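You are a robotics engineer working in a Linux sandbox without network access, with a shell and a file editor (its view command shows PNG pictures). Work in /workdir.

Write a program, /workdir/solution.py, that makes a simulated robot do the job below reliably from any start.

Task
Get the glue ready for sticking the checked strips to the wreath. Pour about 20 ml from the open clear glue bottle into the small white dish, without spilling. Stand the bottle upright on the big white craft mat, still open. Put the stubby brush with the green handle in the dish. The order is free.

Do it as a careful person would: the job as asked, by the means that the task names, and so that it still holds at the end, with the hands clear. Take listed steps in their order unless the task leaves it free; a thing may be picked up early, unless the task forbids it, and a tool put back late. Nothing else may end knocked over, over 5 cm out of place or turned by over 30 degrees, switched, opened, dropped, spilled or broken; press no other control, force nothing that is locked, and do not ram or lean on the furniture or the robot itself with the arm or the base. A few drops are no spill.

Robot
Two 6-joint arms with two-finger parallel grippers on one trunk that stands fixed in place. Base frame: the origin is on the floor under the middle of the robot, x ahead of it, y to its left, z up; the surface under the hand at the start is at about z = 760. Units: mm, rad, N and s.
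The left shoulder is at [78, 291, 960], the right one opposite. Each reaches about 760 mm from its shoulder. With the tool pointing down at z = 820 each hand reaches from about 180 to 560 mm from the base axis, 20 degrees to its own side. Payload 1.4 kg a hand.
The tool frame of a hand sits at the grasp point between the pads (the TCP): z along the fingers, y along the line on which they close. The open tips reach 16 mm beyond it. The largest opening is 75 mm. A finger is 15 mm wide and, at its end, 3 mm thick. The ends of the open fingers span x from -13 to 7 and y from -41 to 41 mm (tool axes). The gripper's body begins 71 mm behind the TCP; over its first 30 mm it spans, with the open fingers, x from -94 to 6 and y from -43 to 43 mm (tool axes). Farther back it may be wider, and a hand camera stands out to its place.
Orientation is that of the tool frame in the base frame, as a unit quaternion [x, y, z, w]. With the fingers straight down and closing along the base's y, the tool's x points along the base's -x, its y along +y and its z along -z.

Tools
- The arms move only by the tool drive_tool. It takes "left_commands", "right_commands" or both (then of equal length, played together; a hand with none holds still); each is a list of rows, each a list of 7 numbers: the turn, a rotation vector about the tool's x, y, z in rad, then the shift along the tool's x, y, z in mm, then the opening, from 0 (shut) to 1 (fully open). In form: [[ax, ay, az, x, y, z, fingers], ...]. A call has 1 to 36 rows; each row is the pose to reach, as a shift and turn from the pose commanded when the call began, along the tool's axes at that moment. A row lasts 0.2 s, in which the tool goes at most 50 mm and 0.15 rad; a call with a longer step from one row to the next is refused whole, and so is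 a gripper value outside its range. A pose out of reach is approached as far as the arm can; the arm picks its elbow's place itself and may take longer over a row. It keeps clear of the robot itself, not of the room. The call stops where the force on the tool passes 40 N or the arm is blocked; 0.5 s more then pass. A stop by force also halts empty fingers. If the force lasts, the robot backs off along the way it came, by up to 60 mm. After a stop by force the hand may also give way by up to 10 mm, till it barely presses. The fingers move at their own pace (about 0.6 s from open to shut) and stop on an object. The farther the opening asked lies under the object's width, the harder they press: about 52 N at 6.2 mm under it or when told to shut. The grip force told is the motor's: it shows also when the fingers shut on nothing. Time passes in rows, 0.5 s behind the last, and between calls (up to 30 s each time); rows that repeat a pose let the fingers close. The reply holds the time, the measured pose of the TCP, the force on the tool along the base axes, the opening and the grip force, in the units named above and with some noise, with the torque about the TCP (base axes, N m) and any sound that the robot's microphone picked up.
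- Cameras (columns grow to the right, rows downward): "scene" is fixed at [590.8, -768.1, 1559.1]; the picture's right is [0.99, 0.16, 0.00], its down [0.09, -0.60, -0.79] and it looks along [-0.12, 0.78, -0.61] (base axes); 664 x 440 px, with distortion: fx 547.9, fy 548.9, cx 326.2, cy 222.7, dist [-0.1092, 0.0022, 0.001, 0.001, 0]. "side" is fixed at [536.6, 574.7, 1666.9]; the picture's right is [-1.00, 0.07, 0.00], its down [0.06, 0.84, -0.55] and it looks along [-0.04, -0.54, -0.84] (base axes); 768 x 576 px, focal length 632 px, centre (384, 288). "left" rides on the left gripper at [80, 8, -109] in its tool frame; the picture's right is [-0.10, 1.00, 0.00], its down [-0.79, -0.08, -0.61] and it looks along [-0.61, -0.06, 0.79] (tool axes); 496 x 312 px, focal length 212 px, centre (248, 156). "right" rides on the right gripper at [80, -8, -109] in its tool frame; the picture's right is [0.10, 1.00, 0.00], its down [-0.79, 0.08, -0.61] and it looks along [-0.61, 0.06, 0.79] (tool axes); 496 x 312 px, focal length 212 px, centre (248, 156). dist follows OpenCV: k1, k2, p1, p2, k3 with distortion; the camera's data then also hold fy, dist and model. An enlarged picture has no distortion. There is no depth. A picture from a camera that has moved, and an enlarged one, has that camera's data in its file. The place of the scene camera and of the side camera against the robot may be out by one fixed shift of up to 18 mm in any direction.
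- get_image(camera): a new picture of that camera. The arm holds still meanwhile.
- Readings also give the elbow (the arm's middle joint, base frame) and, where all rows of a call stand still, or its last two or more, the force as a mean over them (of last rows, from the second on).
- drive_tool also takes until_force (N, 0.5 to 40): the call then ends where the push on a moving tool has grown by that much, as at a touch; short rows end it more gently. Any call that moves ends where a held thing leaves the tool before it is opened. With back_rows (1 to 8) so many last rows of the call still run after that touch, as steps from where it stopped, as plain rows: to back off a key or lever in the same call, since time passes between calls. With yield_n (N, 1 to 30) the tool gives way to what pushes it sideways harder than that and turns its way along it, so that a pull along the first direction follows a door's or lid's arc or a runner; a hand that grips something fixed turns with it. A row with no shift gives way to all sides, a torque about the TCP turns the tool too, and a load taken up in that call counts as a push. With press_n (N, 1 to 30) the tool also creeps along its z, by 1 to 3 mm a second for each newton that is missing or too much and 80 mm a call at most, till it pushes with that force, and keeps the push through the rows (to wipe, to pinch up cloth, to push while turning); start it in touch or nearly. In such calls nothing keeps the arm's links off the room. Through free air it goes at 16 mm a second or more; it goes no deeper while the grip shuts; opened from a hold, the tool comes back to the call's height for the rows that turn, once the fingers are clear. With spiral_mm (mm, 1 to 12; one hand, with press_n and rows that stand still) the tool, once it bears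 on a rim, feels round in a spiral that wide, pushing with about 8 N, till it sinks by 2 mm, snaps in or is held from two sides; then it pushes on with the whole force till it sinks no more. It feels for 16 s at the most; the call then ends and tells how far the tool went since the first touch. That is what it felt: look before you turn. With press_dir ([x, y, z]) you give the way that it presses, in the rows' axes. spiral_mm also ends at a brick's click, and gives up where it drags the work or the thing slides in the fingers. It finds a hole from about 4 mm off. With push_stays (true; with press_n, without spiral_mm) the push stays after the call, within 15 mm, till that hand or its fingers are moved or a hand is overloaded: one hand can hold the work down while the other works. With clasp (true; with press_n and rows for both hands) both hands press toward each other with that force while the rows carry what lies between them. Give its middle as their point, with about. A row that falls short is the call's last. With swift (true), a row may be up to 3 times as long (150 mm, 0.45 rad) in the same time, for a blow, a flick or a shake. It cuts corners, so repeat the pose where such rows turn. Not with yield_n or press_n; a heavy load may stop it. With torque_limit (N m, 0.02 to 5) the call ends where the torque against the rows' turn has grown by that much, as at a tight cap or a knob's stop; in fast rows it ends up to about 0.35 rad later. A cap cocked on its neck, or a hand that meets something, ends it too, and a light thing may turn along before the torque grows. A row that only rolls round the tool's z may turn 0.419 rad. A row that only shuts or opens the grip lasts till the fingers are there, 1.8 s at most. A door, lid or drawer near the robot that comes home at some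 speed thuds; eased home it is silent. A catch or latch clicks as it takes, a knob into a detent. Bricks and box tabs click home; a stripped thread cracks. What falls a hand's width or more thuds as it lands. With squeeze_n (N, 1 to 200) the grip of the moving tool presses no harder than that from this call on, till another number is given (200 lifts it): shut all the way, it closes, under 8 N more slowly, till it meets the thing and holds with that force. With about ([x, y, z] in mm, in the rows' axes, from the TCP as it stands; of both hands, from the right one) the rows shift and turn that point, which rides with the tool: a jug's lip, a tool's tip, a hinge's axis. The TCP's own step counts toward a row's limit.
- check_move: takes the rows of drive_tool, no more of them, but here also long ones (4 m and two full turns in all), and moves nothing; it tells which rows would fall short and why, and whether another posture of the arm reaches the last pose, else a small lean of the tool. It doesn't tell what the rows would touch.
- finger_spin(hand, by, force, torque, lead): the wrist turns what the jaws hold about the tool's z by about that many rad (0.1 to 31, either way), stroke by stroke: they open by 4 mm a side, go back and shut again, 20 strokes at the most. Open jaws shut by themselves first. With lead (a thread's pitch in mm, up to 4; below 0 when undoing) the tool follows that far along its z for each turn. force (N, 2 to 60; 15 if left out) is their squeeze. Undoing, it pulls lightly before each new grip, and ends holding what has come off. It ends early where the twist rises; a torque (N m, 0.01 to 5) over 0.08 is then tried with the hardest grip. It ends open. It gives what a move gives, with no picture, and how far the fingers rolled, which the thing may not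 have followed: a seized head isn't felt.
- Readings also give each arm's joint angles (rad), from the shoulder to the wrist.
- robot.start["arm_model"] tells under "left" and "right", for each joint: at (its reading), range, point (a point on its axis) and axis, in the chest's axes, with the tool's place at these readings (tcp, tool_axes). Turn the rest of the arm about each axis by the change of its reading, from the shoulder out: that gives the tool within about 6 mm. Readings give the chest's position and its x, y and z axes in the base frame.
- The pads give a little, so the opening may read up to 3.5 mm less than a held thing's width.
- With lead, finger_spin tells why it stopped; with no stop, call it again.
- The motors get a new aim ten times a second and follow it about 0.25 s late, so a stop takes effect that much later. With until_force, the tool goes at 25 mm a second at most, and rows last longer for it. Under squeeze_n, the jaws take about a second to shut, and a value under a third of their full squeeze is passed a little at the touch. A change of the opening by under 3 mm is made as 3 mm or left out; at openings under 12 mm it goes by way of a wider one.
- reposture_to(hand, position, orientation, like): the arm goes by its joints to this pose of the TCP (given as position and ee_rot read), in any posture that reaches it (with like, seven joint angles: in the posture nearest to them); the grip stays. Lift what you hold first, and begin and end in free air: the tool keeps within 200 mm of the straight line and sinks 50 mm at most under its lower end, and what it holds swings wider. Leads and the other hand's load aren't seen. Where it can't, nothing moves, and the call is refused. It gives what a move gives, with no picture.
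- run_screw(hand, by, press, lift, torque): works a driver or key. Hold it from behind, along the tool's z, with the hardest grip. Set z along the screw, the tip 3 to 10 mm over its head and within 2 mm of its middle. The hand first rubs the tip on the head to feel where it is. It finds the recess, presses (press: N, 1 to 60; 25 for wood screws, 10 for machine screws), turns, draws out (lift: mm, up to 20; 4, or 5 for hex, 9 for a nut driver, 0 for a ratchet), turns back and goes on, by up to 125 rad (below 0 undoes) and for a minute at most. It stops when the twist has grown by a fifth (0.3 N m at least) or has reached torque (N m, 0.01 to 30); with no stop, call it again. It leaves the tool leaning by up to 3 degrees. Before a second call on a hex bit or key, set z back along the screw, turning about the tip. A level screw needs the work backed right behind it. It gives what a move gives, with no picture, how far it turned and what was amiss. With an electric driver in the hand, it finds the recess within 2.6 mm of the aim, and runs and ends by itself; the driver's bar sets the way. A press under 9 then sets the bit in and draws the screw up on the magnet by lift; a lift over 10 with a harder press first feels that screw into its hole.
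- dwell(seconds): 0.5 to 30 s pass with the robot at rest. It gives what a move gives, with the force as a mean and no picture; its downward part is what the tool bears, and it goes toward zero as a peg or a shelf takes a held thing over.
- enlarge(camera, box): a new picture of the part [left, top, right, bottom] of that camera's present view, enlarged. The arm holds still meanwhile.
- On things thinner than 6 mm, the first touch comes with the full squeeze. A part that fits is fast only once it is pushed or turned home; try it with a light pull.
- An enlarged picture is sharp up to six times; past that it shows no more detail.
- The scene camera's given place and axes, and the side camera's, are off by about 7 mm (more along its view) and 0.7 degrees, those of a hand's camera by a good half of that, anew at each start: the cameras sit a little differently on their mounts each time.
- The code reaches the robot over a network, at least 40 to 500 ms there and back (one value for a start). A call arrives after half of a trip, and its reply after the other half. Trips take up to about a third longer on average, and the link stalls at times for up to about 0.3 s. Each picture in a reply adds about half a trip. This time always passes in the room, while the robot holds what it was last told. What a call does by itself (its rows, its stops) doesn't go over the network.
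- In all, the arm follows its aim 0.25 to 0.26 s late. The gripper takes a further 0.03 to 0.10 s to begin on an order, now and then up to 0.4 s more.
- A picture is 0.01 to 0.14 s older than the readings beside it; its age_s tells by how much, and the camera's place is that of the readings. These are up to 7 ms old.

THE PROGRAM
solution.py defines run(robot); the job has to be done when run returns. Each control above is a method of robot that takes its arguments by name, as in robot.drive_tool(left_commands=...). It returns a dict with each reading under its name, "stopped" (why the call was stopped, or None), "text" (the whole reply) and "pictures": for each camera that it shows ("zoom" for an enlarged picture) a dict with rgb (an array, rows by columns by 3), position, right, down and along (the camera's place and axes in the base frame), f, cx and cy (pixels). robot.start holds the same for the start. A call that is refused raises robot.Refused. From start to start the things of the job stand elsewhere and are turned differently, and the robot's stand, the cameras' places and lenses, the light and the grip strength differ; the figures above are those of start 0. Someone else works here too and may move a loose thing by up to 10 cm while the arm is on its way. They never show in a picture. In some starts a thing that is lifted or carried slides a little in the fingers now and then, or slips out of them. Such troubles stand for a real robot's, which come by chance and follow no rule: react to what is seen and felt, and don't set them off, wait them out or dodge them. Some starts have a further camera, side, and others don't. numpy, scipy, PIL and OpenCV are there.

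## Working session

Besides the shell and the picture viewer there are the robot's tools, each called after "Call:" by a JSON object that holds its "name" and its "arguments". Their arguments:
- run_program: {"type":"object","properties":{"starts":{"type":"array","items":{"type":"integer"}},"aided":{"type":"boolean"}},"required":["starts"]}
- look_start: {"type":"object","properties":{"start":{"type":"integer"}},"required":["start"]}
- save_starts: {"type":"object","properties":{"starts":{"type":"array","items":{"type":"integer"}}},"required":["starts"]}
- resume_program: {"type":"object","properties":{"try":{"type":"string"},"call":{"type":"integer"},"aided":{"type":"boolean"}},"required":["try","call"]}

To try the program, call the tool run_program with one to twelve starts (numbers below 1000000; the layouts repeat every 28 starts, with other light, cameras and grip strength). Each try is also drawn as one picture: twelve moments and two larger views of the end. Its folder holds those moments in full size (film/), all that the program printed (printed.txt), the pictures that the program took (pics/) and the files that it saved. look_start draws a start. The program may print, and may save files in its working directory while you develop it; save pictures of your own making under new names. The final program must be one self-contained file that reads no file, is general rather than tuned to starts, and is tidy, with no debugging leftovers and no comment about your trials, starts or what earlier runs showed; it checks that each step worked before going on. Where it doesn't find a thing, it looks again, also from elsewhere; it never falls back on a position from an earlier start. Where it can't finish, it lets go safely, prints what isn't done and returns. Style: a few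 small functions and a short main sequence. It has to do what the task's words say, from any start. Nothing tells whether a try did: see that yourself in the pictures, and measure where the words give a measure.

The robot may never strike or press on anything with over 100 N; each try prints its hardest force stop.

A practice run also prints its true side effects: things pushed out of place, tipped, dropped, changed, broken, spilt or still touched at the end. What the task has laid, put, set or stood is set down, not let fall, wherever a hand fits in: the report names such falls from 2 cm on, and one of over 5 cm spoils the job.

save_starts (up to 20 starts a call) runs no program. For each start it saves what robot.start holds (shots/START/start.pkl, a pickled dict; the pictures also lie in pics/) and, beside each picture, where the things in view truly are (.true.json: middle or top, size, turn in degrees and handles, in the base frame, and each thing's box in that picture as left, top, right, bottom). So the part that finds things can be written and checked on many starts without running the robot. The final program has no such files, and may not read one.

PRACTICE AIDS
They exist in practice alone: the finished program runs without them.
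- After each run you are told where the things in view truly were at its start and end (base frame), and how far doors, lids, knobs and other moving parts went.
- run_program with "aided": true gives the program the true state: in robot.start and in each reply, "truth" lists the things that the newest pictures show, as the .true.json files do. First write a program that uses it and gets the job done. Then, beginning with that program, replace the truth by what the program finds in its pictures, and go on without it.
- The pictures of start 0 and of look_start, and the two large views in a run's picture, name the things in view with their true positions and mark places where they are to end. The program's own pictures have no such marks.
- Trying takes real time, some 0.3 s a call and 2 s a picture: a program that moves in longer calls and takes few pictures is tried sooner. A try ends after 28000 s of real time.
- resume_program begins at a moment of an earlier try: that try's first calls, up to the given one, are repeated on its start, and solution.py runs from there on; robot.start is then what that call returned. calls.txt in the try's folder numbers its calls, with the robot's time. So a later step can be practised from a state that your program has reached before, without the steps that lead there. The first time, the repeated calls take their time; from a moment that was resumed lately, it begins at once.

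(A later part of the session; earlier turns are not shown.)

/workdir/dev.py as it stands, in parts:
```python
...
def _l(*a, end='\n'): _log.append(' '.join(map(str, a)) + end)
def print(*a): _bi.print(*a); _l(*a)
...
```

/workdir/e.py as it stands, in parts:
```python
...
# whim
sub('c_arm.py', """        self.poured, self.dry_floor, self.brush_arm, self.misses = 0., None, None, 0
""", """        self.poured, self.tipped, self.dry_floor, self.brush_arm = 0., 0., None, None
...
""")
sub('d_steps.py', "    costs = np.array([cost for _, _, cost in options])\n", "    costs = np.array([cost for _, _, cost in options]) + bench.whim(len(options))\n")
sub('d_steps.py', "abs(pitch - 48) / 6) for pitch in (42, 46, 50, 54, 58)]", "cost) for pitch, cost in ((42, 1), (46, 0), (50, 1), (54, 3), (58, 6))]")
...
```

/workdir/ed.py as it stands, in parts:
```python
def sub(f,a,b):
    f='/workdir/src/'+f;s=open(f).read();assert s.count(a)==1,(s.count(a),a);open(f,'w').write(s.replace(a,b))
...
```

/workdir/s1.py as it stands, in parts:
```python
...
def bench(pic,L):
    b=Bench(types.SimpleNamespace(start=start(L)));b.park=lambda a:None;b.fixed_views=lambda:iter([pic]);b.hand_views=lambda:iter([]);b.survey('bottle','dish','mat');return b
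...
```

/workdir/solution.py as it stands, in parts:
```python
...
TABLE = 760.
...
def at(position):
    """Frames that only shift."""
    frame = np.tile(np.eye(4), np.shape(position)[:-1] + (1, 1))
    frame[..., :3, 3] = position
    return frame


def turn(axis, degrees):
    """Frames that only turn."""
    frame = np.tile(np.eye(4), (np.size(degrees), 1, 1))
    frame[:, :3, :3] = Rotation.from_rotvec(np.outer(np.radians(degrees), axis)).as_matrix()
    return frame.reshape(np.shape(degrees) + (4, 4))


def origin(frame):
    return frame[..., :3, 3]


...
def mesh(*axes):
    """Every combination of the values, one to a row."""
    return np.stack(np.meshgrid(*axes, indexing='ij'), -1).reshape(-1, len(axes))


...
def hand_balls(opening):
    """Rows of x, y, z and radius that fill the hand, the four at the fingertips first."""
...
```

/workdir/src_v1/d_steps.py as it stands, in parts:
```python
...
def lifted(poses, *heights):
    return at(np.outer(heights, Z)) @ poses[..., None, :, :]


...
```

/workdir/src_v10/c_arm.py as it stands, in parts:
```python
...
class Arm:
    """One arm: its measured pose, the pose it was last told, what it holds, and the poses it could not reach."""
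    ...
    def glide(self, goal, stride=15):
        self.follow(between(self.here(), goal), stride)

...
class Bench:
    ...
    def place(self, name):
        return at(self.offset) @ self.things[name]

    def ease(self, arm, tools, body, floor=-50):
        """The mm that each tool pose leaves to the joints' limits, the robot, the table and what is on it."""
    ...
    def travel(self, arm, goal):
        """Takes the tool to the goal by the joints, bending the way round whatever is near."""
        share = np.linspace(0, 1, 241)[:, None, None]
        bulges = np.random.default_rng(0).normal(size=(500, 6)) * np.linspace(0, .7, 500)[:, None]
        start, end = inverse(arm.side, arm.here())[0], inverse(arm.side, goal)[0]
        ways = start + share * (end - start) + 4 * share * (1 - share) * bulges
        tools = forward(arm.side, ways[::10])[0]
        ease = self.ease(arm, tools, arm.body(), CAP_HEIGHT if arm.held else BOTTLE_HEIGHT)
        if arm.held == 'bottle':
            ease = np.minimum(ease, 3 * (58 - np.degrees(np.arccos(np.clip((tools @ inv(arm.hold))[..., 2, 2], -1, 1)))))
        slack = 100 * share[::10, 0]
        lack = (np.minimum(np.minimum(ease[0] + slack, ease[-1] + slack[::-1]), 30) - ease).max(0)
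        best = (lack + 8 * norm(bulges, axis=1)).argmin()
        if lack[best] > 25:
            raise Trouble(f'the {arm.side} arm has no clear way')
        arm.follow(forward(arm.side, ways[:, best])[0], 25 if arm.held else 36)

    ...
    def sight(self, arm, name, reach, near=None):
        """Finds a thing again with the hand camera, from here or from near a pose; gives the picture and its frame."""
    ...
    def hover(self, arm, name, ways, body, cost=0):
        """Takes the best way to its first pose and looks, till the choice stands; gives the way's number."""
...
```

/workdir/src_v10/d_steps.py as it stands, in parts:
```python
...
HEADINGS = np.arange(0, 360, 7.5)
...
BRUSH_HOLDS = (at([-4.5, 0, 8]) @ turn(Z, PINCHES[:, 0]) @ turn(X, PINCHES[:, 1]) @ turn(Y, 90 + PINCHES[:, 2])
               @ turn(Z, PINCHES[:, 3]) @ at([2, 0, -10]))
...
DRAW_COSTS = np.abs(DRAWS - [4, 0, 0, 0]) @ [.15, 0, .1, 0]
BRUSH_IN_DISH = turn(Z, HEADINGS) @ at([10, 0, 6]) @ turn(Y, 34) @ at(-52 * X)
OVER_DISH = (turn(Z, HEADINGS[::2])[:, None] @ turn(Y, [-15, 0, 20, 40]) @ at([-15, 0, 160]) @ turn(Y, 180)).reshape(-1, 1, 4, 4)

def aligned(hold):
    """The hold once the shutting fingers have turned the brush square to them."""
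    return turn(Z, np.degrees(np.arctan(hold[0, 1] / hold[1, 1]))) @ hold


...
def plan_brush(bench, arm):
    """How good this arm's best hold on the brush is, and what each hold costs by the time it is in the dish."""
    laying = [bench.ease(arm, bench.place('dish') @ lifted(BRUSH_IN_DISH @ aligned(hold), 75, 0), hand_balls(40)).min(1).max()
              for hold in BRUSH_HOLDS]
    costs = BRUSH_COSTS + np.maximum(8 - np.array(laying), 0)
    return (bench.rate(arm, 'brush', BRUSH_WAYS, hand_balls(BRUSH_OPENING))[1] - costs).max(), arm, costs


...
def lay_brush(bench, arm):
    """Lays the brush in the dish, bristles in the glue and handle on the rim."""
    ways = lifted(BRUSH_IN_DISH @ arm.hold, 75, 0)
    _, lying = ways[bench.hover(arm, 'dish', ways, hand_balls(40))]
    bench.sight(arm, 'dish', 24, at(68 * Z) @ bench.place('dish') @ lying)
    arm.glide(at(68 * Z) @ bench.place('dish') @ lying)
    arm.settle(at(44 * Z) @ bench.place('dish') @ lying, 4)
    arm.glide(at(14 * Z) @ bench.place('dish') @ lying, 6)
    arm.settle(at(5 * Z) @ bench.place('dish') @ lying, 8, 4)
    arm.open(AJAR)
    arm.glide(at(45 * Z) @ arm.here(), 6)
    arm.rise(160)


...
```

View /workdir/v/a.png

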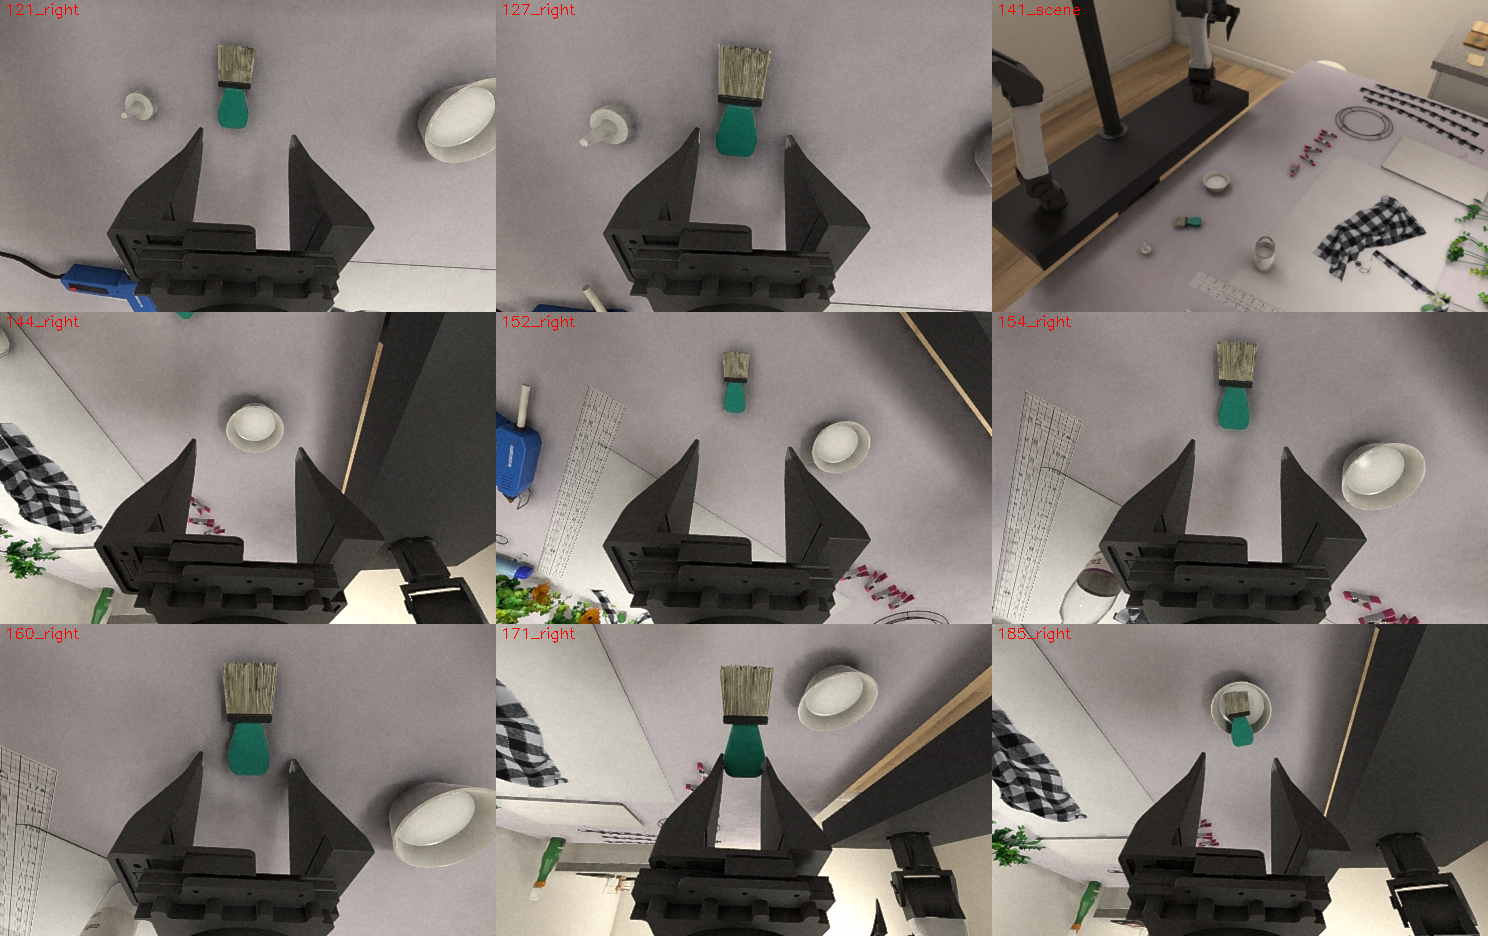

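```bash
cd /workdir; cat dev.py; for r in 026_start60 026_start69 026_start78 028_start14 028_start74 028_start78 029_start34 029_start87 029_start97; do echo "== $r"; grep -n -B7 -A1 "brush left" runs/$r/log.txt | cut -c1-230; done 2>&1 | head -130
```

```text
# ---- development logging
import time as _time, traceback as _tb, builtins as _bi, re as _re
np.set_printoptions(precision=1, suppress=True, linewidth=200)
_log = []
def _l(*a, end='\n'): _log.append(' '.join(map(str, a)) + end)
def print(*a): _bi.print(*a); _l(*a)
class _Spy:
    def __init__(s, robot): s._r = robot; s.start = robot.start; s.n = 0; s.Refused = robot.Refused; s.t = 0; s.last = {}
    def __getattr__(s, name):
        def call(**kw):
            if s.n > 330: raise RuntimeError('too long')
            r = getattr(s._r, name)(**kw); s.n += 1; s.t = r.get('time', s.t)
            if name == 'drive_tool':
                side = [k for k in kw if k.endswith('_commands')][0][:-9]
                extra = [l for l in r['text'].split('\n') if l and not l.startswith(('left_', 'right_', 'chest', 'time', 'right joints', 'left joints'))]
                extra = [_re.sub(r'stopped in row (\d+) .*changed by as much.*', r'STOP\1', e).replace('hand out of reach, approached as far as the arm can', 'LIMIT') for e in extra]
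                _l(f"{s.n} t{s.t:.0f} {side[0]} {len(kw[side+'_commands'])}r", np.array(r[side+'_position']).round().astype(int), 'F', np.array(r[side+'_ft_force']).round().astype(int), 'w', r[side+'_gripper_width'], *[f'{k[:5]}={v}' for k, v in kw.items() if 'commands' not in k and k != 'press_dir'], *[e[:200] for e in extra], end='')
            else:
                tr = {t['name']: t for t in r.get('truth', [])}
                now = {n: f"{n.split()[-1]}{np.array(tr[n]['centre']).astype(int)}/{tr[n]['yaw']:.0f}/{tr[n]['tilt']}" for n in ('tacky glue bottle', 'glue dish', 'stubby brush', 'glue bottle cap', 'craft mat') if n in tr}
                _l(f"{s.n} {name} {kw.get('camera')}", *[v for n, v in now.items() if s.last.get(n) != v or name == 'enlarge' and 'cap' not in n]); s.last.update(now)
            return r
        return call
_play = Arm.play
def _p(s, poses, **kw):
    try: return _play(s, poses, **kw)
    finally: _l(' err', (origin(s.pose) - origin(poses[-1])).round().astype(int), f"{np.degrees(Rotation.from_matrix(s.pose[:3,:3].T@poses[-1][:3,:3]).magnitude()):.1f}d")
Arm.play = _p
def _d(f): return 'None' if f is None else f"{origin(f)} lean{np.degrees(f[:2,2])} yaw{np.degrees(np.arctan2(f[1,0],f[0,0])):.0f}"
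def _wrap(name, show):
    fn = globals()[name]
    def w(*a, **k):
        out = fn(*a, **k); _l('>', name, show(out, *a)); return out
    w.__name__ = name; globals()[name] = w
_wrap('locate', lambda o, p, ol, g, *a: f"{ol.__name__[:-8]} {o[1]:.2f} {_d(o[0])}")
_wrap('find_brush', lambda o, *a: f"{o[1]:.2f} {_d(o[0])}")
_wrap('find_mat', lambda o, *a: f"{o[1]:.2f} {_d(o[0])}")
_wrap('gauge', lambda o, *a: f'{o[0]:.2f} {o[1]:.1f}')
_wrap('measure_glue', lambda o, *a: f'{o:.1f} ml')
_wrap('check_hold', lambda o, arm, *a: f'{o:.1f} grip at {origin(arm.hold)} pitch {np.degrees(np.arctan2(-arm.hold[2,2], arm.hold[0,2])):.1f}')
_wrap('draw_brush_clear', lambda o, *a: '')
_wrap('brush_is_in_dish', lambda o, *a: f'{o}')
_wrap('bottle_is_on_mat', lambda o, b: f"{o} inside {(MAT_SIZE / 2 - np.abs(origin(inv(b.things['mat']) @ b.things['bottle'])[:2])).min():.0f}")
_wrap('plan_bottle', lambda o, *a: f"{o[0].side} pitch {np.degrees(np.arcsin(-o[1][2,2])):.0f} camup {o[1][2,0]>0} {None if o[2] is None else origin(o[2])}")
FINDERS.update(brush=(find_brush, FINDERS['brush'][1]), mat=(find_mat, FINDERS['mat'][1]))
_tip = tip_bottle
def tip_bottle(b, a, pour, tilts):
    if 1 < len(tilts) < 40: _l('> tip', pour, f'{max(tilts):.1f} x{sum(np.array(tilts)==max(tilts))}')
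    return _tip(b, a, pour, tilts)
_sight = Bench.sight
def _s(s, arm, name, reach, near=None):
    o = _sight(s, arm, name, reach, near); _l('> offset', s.offset, f'view {s.view(arm, name, arm.pose[None])[0]:.2f}'); return o
Bench.sight = _s
_hover = Bench.hover
def _h(s, arm, name, ways, body, cost=0):
    k = _hover(s, arm, name, ways, body, cost); _l('> hover', name, arm.side, k, (PINCHES if len(ways) == len(PINCHES) else DRAWS)[k] if name == 'brush' else '', 'ease', s.ease(arm, s.place(name) @ ways[k], body)); return k
Bench.hover = _h
_run = run
def run(robot):
    spy = _Spy(robot)
    def zoom(name, r, half):
        for camn in ('side', 'scene'):
            c = spy.start['pictures'].get(camn); T = {t['name']: t for t in r.get('truth', [])}
            if c is None or name not in T: continue
            u, v = project(c, np.array(T[name]['centre'])); H, W = c['rgb'].shape[:2]; h = half * H / 440; w = h * W / H
            u = np.clip(u, w, W - w); v = np.clip(v, h, H - h); _l('zoom', name)
            spy.enlarge(camera=camn, box=[int(u - w), int(v - h), int(u + w), int(v + h)])
    try:
        zoom('tacky glue bottle', robot.start, 37)
        _run(spy)
        if 'truth' in robot.start:
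            r = spy.get_image(camera='scene'); zoom('tacky glue bottle', r, 37); zoom('glue dish', r, 37)
    except Exception: _l(_tb.format_exc()); print(_tb.format_exc()[-160:])
    open('log.txt', 'w').write(_re.sub(r' +', ' ', ''.join(_log)).replace('[ ', '[').replace(' ]', ']').replace(' lean[0. 0.]', ''))
== 026_start60
187-87 get_image right
188-> find_brush 0.97 [266.9 -168.2 761.7] yaw-95
189-> offset [6. 23. 1.7] view 1.00
190-88 t266 r 2r [268 -166 778] F [0 -1 6] w 50.4 err [1 -1 0] 0.7d
191-89 t271 r 12r [263 -166 778] F [0 0 7] w 28.4 press=3 squee=12 err [-5 0 0] 0.8d
192-90 t274 r 8r [262 -169 827] F [0 0 -2] w 28.4 err [-1 -2 -11] 0.7d
193-91 t277 r 12r [357 -98 898] F [1 0 0] w 1.2 stopped in row 7 (right hand): the held thing left the tool; the commanded pose is now the measured one err [-11 -75 15] 20.2d
194:put_brush: the brush left the fingers
195-92 t278 r 1r [357 -98 898] F [0 0 1] w 50.4 err [0 0 0] 0.0d
--
232-> locate dish 1.07 [422. -20. 760.] yaw0
233-> locate bottle 0.90 [590. -168. 760.] yaw0
234-117 t361 l 16r [434 357 982] F [0 0 1] w 50.0 err [-2 -1 -1] 0.6d
235-118 t365 l 15r [260 -87 920] F [-4 8 -2] w 50.0 err [2 -1 1] 0.5d
236-119 get_image left
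237-> find_brush 0.91 [249.7 -98.4 766.] yaw-173
238-> offset [-0.7 8.1 6.] view 1.00
239:> hover brush left 75 [0 0 85 180] ease [14.4 57.9 18.6]
240-120 t368 l 7r [257 -100 833] F [0 -1 2] w 50.0 err [4 -2 4] 0.7d
== 026_start69
204-93 t272 r 1r [293 -74 778] F [-4 0 6] w 49.5 err [-4 2 0] 2.7d
205-94 t273 r 1r [293 -74 778] F [-6 1 5] w 49.4 err [-3 2 0] 3.5d
206-95 t277 r 12r [293 -79 777] F [-4 0 8] w 28.7 press=3 squee=12 err [0 -5 -1] 3.3d
207-96 t279 r 8r [302 -84 819] F [3 2 -3] w 28.7 err [10 -4 -18] 0.9d
208-97 t280 r 3r [295 -83 837] F [0 1 -3] w 28.7 err [2 -3 0] 1.1d
209-98 t286 r 21r [336 8 885] F [-6 -6 -2] w 28.7 err [3 1 6] 0.6d
210-99 t290 r 20r [340 59 885] F [-7 -6 -2] w 0.0 stopped in row 11 (right hand): the held thing left the tool; the commanded pose is now the measured one err [9 -50 1] 37.3d
211:put_brush: the brush left the fingers
212-100 t291 r 1r [340 59 885] F [-4 -4 -1] w 49.6 err [0 0 0] 0.1d
--
226-> locate dish 1.13 [326. 116. 760.] yaw0
227-> locate bottle 0.80 [614. -132. 760.] yaw0
228-111 t332 l 23r [252 35 918] F [0 2 1] w 50.0 err [0 1 -1] 0.8d
229-112 get_image left
230-> find_brush 0.94 [248.9 61.4 766.] yaw-151
231-> locate dish 0.56 [316.1 131.8 766.] yaw0
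232-> offset [-9.9 25.8 6.] view 1.00
233:> hover brush left 75 [0 0 85 180] ease [63.9 51.8 10.1]
234-113 t336 l 7r [254 58 833] F [-2 1 2] w 50.0 err [2 -5 4] 0.9d
== 026_start78
205-97 t266 r 1r [583 -206 782] F [-7 1 5] w 50.0 err [-2 7 0] 1.3d
206-98 t267 r 1r [583 -207 782] F [-13 1 7] w 50.1 err [-2 6 0] 2.4d
207-99 t268 r 1r [584 -208 782] F [-7 2 6] w 50.0 err [-1 5 0] 3.2d
208-100 t269 r 1r [584 -209 782] F [-8 3 5] w 50.0 err [0 4 1] 4.1d
209-101 t274 r 12r [595 -224 779] F [-5 2 6] w 30.9 press=3 squee=12 err [10 -15 -3] 3.1d
210-102 t276 r 8r [581 -228 804] F [3 0 -2] w 30.9 err [-14 -3 -35] 4.0d
211-103 t279 r 5r [598 -223 844] F [-7 0 0] w 0.0 stopped in row 5 (right hand): the held thing left the tool; the commanded pose is now the measured one err [3 2 5] 0.8d
212:put_brush: the brush left the fingers
213-104 t280 r 1r [599 -223 844] F [2 0 0] w 49.4 err [1 -1 1] 0.2d
== 028_start14
336-155 get_image right
337-> find_brush 0.94 [404.8 -68.6 761.8] yaw127
338-> locate dish 0.01 [379.9 29.4 761.8] yaw0
339-> offset [11.9 -4.6 1.8] view 1.00
340-156 t396 r 1r [403 -70 778] F [-6 -2 6] w 49.8 err [-4 1 0] 0.7d
341-157 t400 r 12r [400 -72 777] F [-2 -1 7] w 29.0 press=3 squee=5 err [-3 -2 0] 0.9d
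342-158 t403 r 8r [402 -73 816] F [0 0 -3] w 12.8 stopped in row 8 (right hand): the held thing left the tool; the commanded pose is now the measured one err [2 -1 -22] 0.9d
343:put_brush: the brush left the fingers
344-159 t404 r 1r [402 -73 816] F [0 0 0] w 49.8 err [0 0 0] 0.0d
== 028_start74
343-161 get_image right
344-> find_brush 0.96 [271.3 -335. 760.3] yaw-179
345-> offset [0.4 -7.7 0.3] view 1.00
346-162 t419 r 1r [271 -334 776] F [-5 1 7] w 49.7 err [-3 1 0] 0.3d
347-163 t426 r 12r [272 -333 776] F [-1 0 6] w 28.9 press=3 squee=5 err [1 1 0] 0.4d
348-164 t428 r 8r [268 -333 827] F [-1 0 -1] w 28.9 err [-4 0 -9] 0.8d
349-165 t431 r 15r [334 -245 878] F [0 0 0] w 0.0 heard: thud stopped in row 6 (right hand): the held thing left the tool; the commanded pose is now the measured one err [-26 -138 -4] 35.0d
350:put_brush: the brush left the fingers
351-166 t432 r 1r [334 -245 878] F [0 -1 0] w 50.0 err [0 0 0] 0.0d
== 028_start78
215-> find_brush 0.94 [588.6 -210.5 760.9] yaw83
216-> offset [-0.7 -11.6 0.9] view 1.00
217-102 t278 r 1r [587 -212 780] F [0 0 7] w 50.0 err [0 2 0] 1.0d
218-103 t282 r 12r [585 -212 778] F [-4 0 7] w 30.4 press=3 squee=5 err [-2 0 -2] 1.1d
219-104 t284 r 8r [579 -213 806] F [3 0 -3] w 30.4 err [-6 -1 -33] 1.5d
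220-105 t286 r 5r [585 -213 840] F [8 0 -2] w 29.7 err [0 -1 2] 1.3d
221-106 t289 r 24r [578 -136 874] F [6 2 1] w 19.2 stopped in row 9 (right hand): the held thing left the tool; the commanded pose is now the measured one err [111 -124 -9] 66.3d
222:put_brush: the brush left the fingers
223-107 t290 r 1r [577 -136 874] F [-3 -1 -1] w 50.3 err [0 0 0] 0.2d
== 029_start34
610-> find_brush 0.90 [306.7 -143.1 760.5] yaw150
611-> offset [17.6 24.3 0.5] view 1.00
612-248 t810 r 1r [310 -146 777] F [0 -2 7] w 63.6 err [0 -1 0] 2.5d
613-249 t814 r 18r [313 -143 776] F [0 -1 7] w 48.8 press=3 err [3 2 0] 2.3d
614-250 t819 r 12r [316 -140 776] F [1 0 6] w 29.2 press=3 squee=5 err [3 4 -1] 2.7d
615-251 t821 r 8r [305 -147 821] F [0 0 -1] w 29.2 err [-10 -8 -15] 3.5d
616-252 t824 r 22r [380 -79 879] F [0 0 0] w 14.0 stopped in row 10 (right hand): the held thing left the tool; the commanded pose is now the measured one err [-61 -104 -9] 51.4d
617:put_brush: the brush left the fingers
618-253 t826 r 1r [380 -79 879] F [0 1 0] w 49.9 err [0 0 0] 0.0d
== 029_start87
246-117 t328 r 2r [506 -248 775] F [-8 -2 4] w 64.0 err [-5 2 -1] 0.7d
247-118 t329 r 1r [507 -249 775] F [-10 -1 5] w 64.0 err [-4 1 -1] 1.1d
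248-119 t334 r 18r [508 -249 775] F [-2 -1 7] w 50.2 press=3 err [1 0 0] 1.1d
249-120 t339 r 12r [509 -248 775] F [-2 0 7] w 28.9 press=3 squee=5 err [1 0 0] 0.7d
250-121 t341 r 8r [507 -249 808] F [-1 1 -3] w 28.9 err [-2 0 -27] 1.4d
251-122 t342 r 4r [510 -249 836] F [-7 0 -1] w 28.9 err [0 -1 0] 1.4d
252-123 t345 r 21r [497 -190 880] F [-2 -1 -1] w 0.0 stopped in row 6 (right hand): the held thing left the tool; the commanded pose is now the measured one err [54 -122 -10] 61.2d
253:put_brush: the brush left the fingers
254-124 t347 r 1r [496 -190 880] F [-3 -1 0] w 49.7 err [0 0 0] 0.2d
== 029_start97
210-> offset [-15.2 17.9 1.5] view 1.00
211-87 t257 r 2r [227 -47 778] F [-4 -3 6] w 65.1 err [-5 1 0] 1.2d
212-88 t258 r 1r [228 -47 778] F [-5 0 5] w 65.1 err [-5 1 0] 1.9d
213-89 t258 r 1r [229 -48 778] F [-5 -1 4] w 65.1 err [-4 1 0] 2.8d
214-90 t263 r 18r [230 -50 778] F [-4 -2 7] w 50.3 press=3 err [1 -2 0] 2.9d
215-91 t268 r 12r [232 -51 778] F [-2 -2 7] w 28.9 press=3 squee=5 err [2 -1 0] 2.7d
216-92 t271 r 8r [240 -54 815] F [0 0 0] w 0.0 stopped in row 7 (right hand): the held thing left the tool; the commanded pose is now the measured one err [8 -3 -23] 0.7d
217:put_brush: the brush left the fingers
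218-93 t272 r 1r [239 -54 815] F [0 0 -1] w 50.3 err [0 0 0] 0.0d
```

```bash
cd /workdir; cat > fin.py <<'E'
import cv2,glob,sys,numpy as np
ims=[]
for d in sorted(glob.glob(f'runs/{sys.argv[1]}_*')):
    h=sorted(glob.glob(d+'/pics/*_left.png')+glob.glob(d+'/pics/*_right.png'))[-1]
    a=cv2.imread(h);a=cv2.resize(a[10:210,130:370],(288,240),interpolation=cv2.INTER_CUBIC)
    b=cv2.imread(sorted(glob.glob(d+'/film/*.png'))[-1]);b=cv2.resize(b,(360,240),interpolation=cv2.INTER_AREA)
    im=np.hstack([a,b]);cv2.putText(im,d[-3:],(4,18),0,.7,(0,0,255),2);ims.append(im)
while len(ims)%3: ims.append(ims[0]*0)
cv2.imwrite('v/a.png',np.vstack([np.hstack(ims[i:i+3]) for i in range(0,len(ims),3)]))
E
python3 fin.py 037
```

```text
(no output)
```

View /workdir/v/a.png

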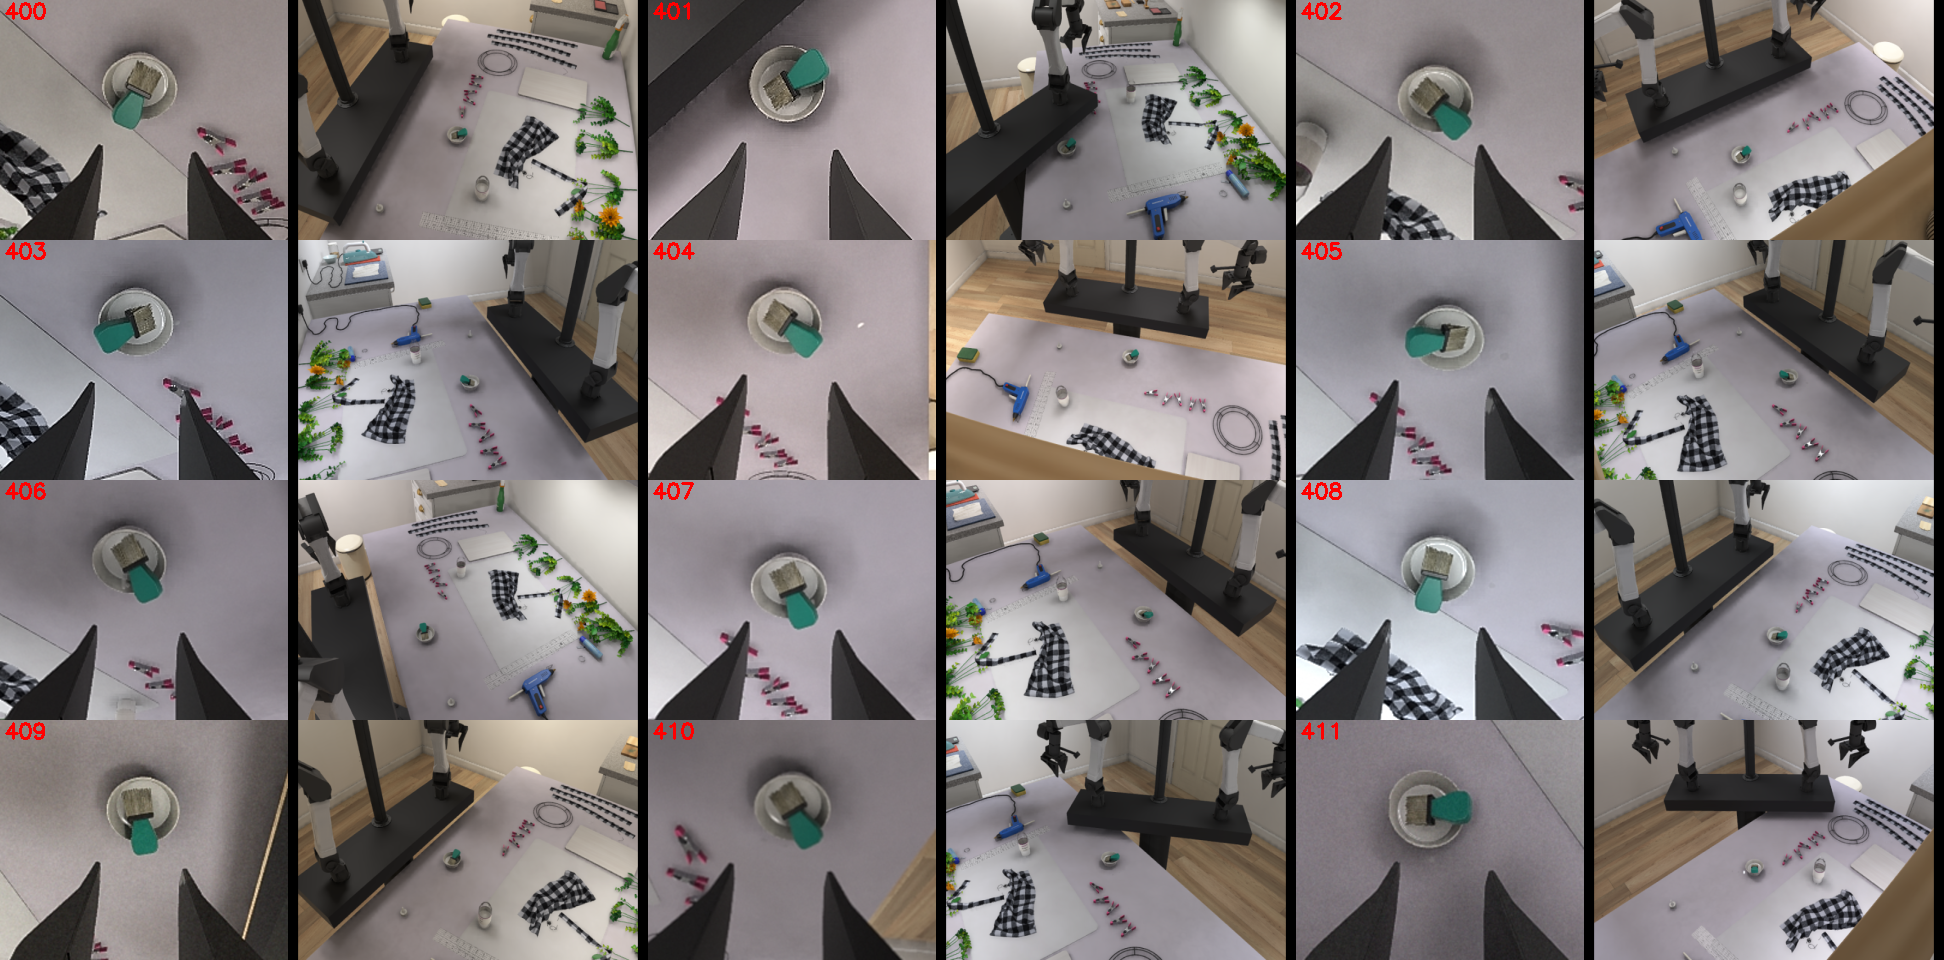

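```bash
cd /workdir; for f in $(grep -l "brush left the fingers" runs/*/printed.txt); do d=$(dirname $f); [ -f $d/log.txt ] && { echo -n "$d: "; grep -B1 "brush left" $d/log.txt | grep -o "r \[[^]]*\] F [^w]*w [0-9.]*" | tr '\n' ' '; grep -o "brush\[[^]]*\]/[-0-9]*/[0-9]*" $d/log.txt | tr '\n' ' '; echo; }; done | cut -c1-330; python3 - <<'E'
import cv2,glob,numpy as np
fs=sorted(glob.glob('runs/037_start404/pics/*_left.png')+glob.glob('runs/037_start404/pics/*_right.png'))
print(len(fs))
sel=fs[-9:]
ims=[]
for f in sel:
    im=cv2.imread(f);cv2.putText(im,f[-13:],(4,14),0,.5,(0,0,255),1);ims.append(cv2.resize(im,(496,312)))
cv2.imwrite('v/a.png',np.vstack([np.hstack(ims[i:i+3]) for i in range(0,9,3)]))
E
```

```text
runs/018_start14: r [397 -37 876] F [-3 -1 -1] w 3.2 brush[393 -52 767]/125/0 brush[393 -52 767]/125/0 brush[387 -140 767]/64/180 brush[387 -140 767]/62/180 brush[291 128 867]/141/143 brush[288 118 822]/143/143 brush[358 60 785]/142/152 brush[358 60 785]/142/152 brush[358 60 785]/142/152 brush[358 60 785]/142/152 brush[358 60 78
runs/021_start34: r [305 -153 884] F [0 0 -3] w 0.0 brush[290 -141 767]/150/0 brush[290 -141 767]/150/0 brush[289 -146 767]/149/0 brush[375 -15 847]/154/49 brush[287 -144 767]/153/0 brush[389 4 851]/-128/33 brush[289 -141 767]/156/0 brush[467 -22 855]/-115/34 brush[468 5 827]/-114/34 brush[423 56 785]/-119/29 brush[423 56 785]/-
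runs/021_start43: r [302 -207 843] F [0 1 1] w 0.4 brush[278 -214 767]/-170/0 brush[278 -214 767]/-170/0 brush[407 34 767]/80/0 brush[431 174 861]/101/35 brush[444 148 842]/100/36 brush[383 121 785]/101/29 brush[383 121 785]/101/29 brush[383 121 785]/101/29 brush[383 121 785]/101/29 brush[383 121 785]/101/29 
runs/023_start34: r [357 -74 871] F [-2 -1 -1] w 0.4 brush[290 -141 767]/150/0 brush[290 -141 767]/150/0 brush[395 -70 767]/140/0 brush[344 22 851]/168/35 brush[336 21 837]/168/35 brush[401 82 785]/166/29 brush[401 82 785]/166/29 brush[401 82 785]/166/29 brush[401 82 785]/166/29 brush[401 82 785]/166/29 
runs/024_start33: r [280 -41 853] F [1 0 0] w 0.0 brush[276 -29 767]/-77/0 brush[276 -29 767]/-77/0 brush[214 -8 767]/-102/0 brush[274 -47 767]/-103/0 brush[273 -47 767]/-103/1 brush[328 -17 767]/-63/0 brush[331 178 880]/22/32 brush[345 46 845]/23/30 brush[280 94 785]/23/29 brush[280 94 785]/23/29 brush[280 94 785]/23/29 brush[2
runs/026_start60: r [357 -98 898] F [1 0 0] w 1.2 brush[203 -148 767]/-94/0 brush[203 -148 767]/-94/0 brush[263 -183 767]/-95/0 brush[175 -57 767]/-176/0 brush[238 -81 767]/-176/0 brush[382 -59 862]/169/33 brush[417 2 817]/169/32 brush[434 4 785]/169/29 brush[434 4 785]/169/29 brush[434 4 785]/169/29 brush[434 4 785]/169/29 brus
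runs/026_start69: r [340 59 885] F [-7 -6 -2] w 0.0 brush[211 -40 767]/161/0 brush[211 -40 767]/161/0 brush[275 -65 767]/161/0 brush[232 29 767]/-149/180 brush[297 141 873]/151/142 brush[312 132 832]/151/141 brush[318 110 785]/147/151 brush[318 110 785]/147/151 brush[318 110 785]/147/151 brush[318 110 785]/147/151 brush[318 110 
runs/026_start78: r [598 -223 844] F [-7 0 0] w 0.0 brush[582 -189 767]/87/0 brush[582 -189 767]/87/0 brush[563 -221 767]/129/0 brush[475 -128 876]/-70/33 brush[564 -220 767]/119/0 brush[434 0 872]/149/32 brush[483 -56 840]/148/34 brush[497 -65 785]/153/29 brush[497 -65 785]/153/29 brush[497 -65 785]/153/29 brush[497 -65 785]/15
runs/028_start14: r [402 -73 816] F [0 0 -3] w 12.8 brush[393 -52 767]/125/0 brush[393 -52 767]/125/0 brush[403 -61 767]/112/0 brush[267 78 872]/-143/40 brush[384 -2 843]/-141/41 brush[356 72 785]/-134/29 brush[356 72 785]/-134/29 brush[356 72 785]/-134/29 brush[356 72 785]/-134/29 brush[356 72 785]/-134/29 
runs/028_start74: r [334 -245 878] F [0 0 0] w 0.0 brush[221 -410 767]/-160/0 brush[221 -410 767]/-160/0 brush[197 -357 767]/-171/0 brush[188 -337 767]/-179/0 brush[253 -335 767]/-179/0 brush[383 -323 767]/29/0 brush[282 -137 890]/119/32 brush[299 -123 849]/120/33 brush[351 -188 785]/115/29 brush[351 -188 785]/115/29 brush[351 -
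runs/028_start78: r [578 -136 874] F [6 2 1] w 19.2 brush[582 -189 767]/87/0 brush[582 -189 767]/87/0 brush[580 -192 767]/120/0 brush[466 -157 857]/-88/29 brush[474 -149 847]/-89/29 brush[487 -55 785]/-96/29 brush[487 -55 785]/-96/29 brush[487 -55 785]/-96/29 brush[487 -55 785]/-96/29 brush[487 -55 785]/-96/29 
runs/029_start34: r [380 -79 879] F [0 0 0] w 14.0 brush[290 -141 767]/150/0 brush[290 -141 767]/150/0 brush[442 -129 767]/68/0 brush[462 45 868]/-57/32 brush[455 36 845]/-58/32 brush[399 90 795]/-55/2 brush[399 90 795]/-55/2 brush[399 90 795]/-55/2 brush[399 90 795]/-55/2 brush[399 90 795]/-55/2 
runs/029_start87: r [497 -190 880] F [-2 -1 -1] w 0.0 brush[579 -220 767]/18/0 brush[579 -220 767]/18/0 brush[539 -244 767]/14/0 brush[523 -255 767]/8/0 brush[439 -160 767]/-73/180 brush[469 -85 873]/-130/146 brush[467 -82 862]/-131/146 brush[441 1 785]/-128/152 brush[441 1 785]/-128/152 brush[441 1 785]/-128/152 brush[441 1 785
runs/029_start97: r [240 -54 815] F [0 0 0] w 0.0 brush[211 -40 767]/161/0 brush[211 -40 767]/161/0 brush[215 -45 767]/162/0 brush[280 -74 767]/163/0 brush[358 22 869]/-128/45 brush[349 45 859]/-128/44 brush[319 122 785]/-127/28 brush[319 122 785]/-127/28 brush[319 122 785]/-127/28 brush[319 122 785]/-127/28 brush[319 122 785]/-
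29
```

View /workdir/v/a.png

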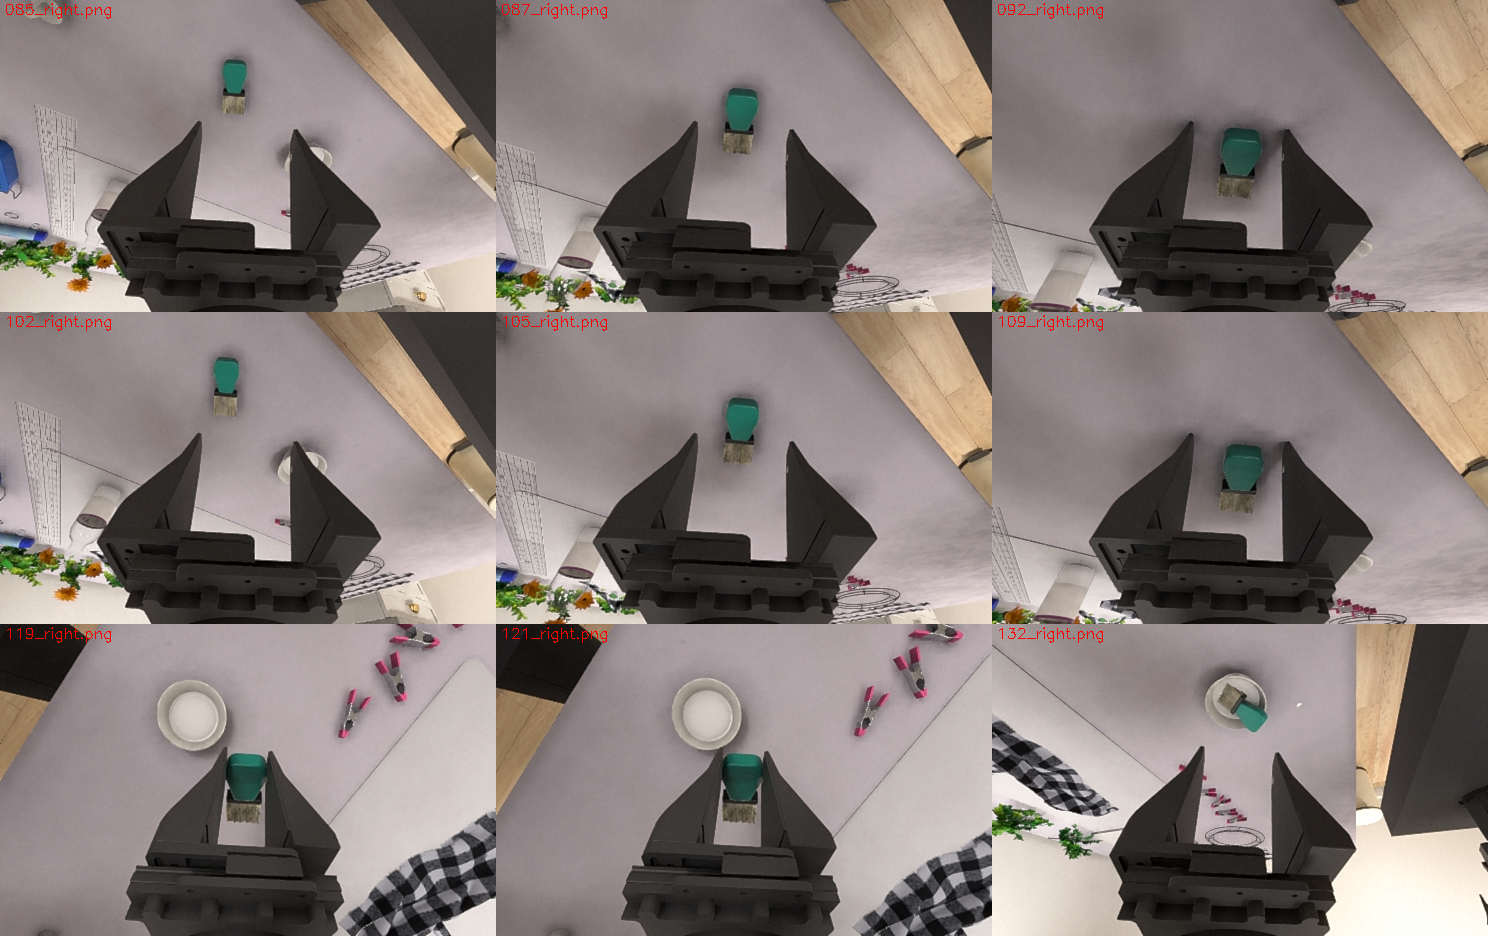

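```bash
cd /workdir; cp -r src src_v11; python3 - <<'E'
from ed import *
sub('d_steps.py','''BRUSH_IN_DISH = turn(Z, HEADINGS) @ at([10, 0, 6]) @ turn(Y, 34) @ at(-52 * X)
''','''LAYS = mesh([0, 34], HEADINGS)
LAY_WAYS = np.stack([turn(Z, LAYS[:, 1]) @ at([10, 0, height]) @ turn(Y, slant) @ at(-52 * X)
                     for height, slant in ((70, LAYS[:, 0]), (74, 34), (6, 34))], 1)
LAY_COSTS = LAYS[:, 0] / 5
''')
sub('d_steps.py','''    laying = [bench.ease(arm, bench.place('dish') @ lifted(BRUSH_IN_DISH @ aligned(hold), 75, 0), hand_balls(40)).min(1).max()
              for hold in BRUSH_HOLDS]
''','''    in_dish = bench.place('dish') @ LAY_WAYS[:len(HEADINGS), 1:]
    laying = [bench.ease(arm, in_dish @ aligned(hold), hand_balls(40)).min(1).max() for hold in BRUSH_HOLDS]
''')
sub('d_steps.py','''    """Lays the brush in the dish, bristles in the glue and handle on the rim."""
    ways = lifted(BRUSH_IN_DISH @ arm.hold, 75, 0)
    _, lying = ways[bench.hover(arm, 'dish', ways, hand_balls(40))]
    bench.sight(arm, 'dish', 24, at(68 * Z) @ bench.place('dish') @ lying)
    arm.glide(at(68 * Z) @ bench.place('dish') @ lying)
''','''    """Carries the brush low and, if there is room, level; lays it with its bristles in the glue and its handle on the rim."""
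    ways = LAY_WAYS @ arm.hold
    _, above, lying = ways[bench.hover(arm, 'dish', ways, hand_balls(40), LAY_COSTS)]
    bench.sight(arm, 'dish', 24, bench.place('dish') @ above)
    arm.glide(bench.place('dish') @ above)
''')
sub('c_arm.py','''        best = (lack + 8 * norm(bulges, axis=1)).argmin()
''','''        best = (lack + 8 * norm(bulges, axis=1) + (arm.held == 'brush') * origin(tools)[..., 2].mean(0) / 3).argmin()
''')
E
grep -n BRUSH_IN_DISH src/*.py; ./mk.sh; cat >> solution.py <<'E'

def pour_glue(bench): pass
def stand_bottle(bench): pass
_follow = Arm.follow
def _f(s, path, stride):
    if s.held == 'brush':
        b = path @ inv(s.hold); _l('> carry z', origin(b)[::len(b) // 6, 2].round() - TABLE, 'slant', np.degrees(np.arcsin(-b[::len(b) // 6, 2, 0])).round())
    return _follow(s, path, stride)
Arm.follow = _f
E
python3 -c "import solution as s; print(s.LAY_WAYS.shape, s.LAY_WAYS[0].round(1)[:, :3, 3], s.LAY_WAYS[48].round(1)[:, :3, 3])"
```

```text
(96, 3, 4, 4) [[-42.    0.   70. ]
 [-33.1   0.  103.1]
 [-33.1   0.   35.1]] [[-33.1   0.   99.1]
 [-33.1   0.  103.1]
 [-33.1   0.   35.1]]
```

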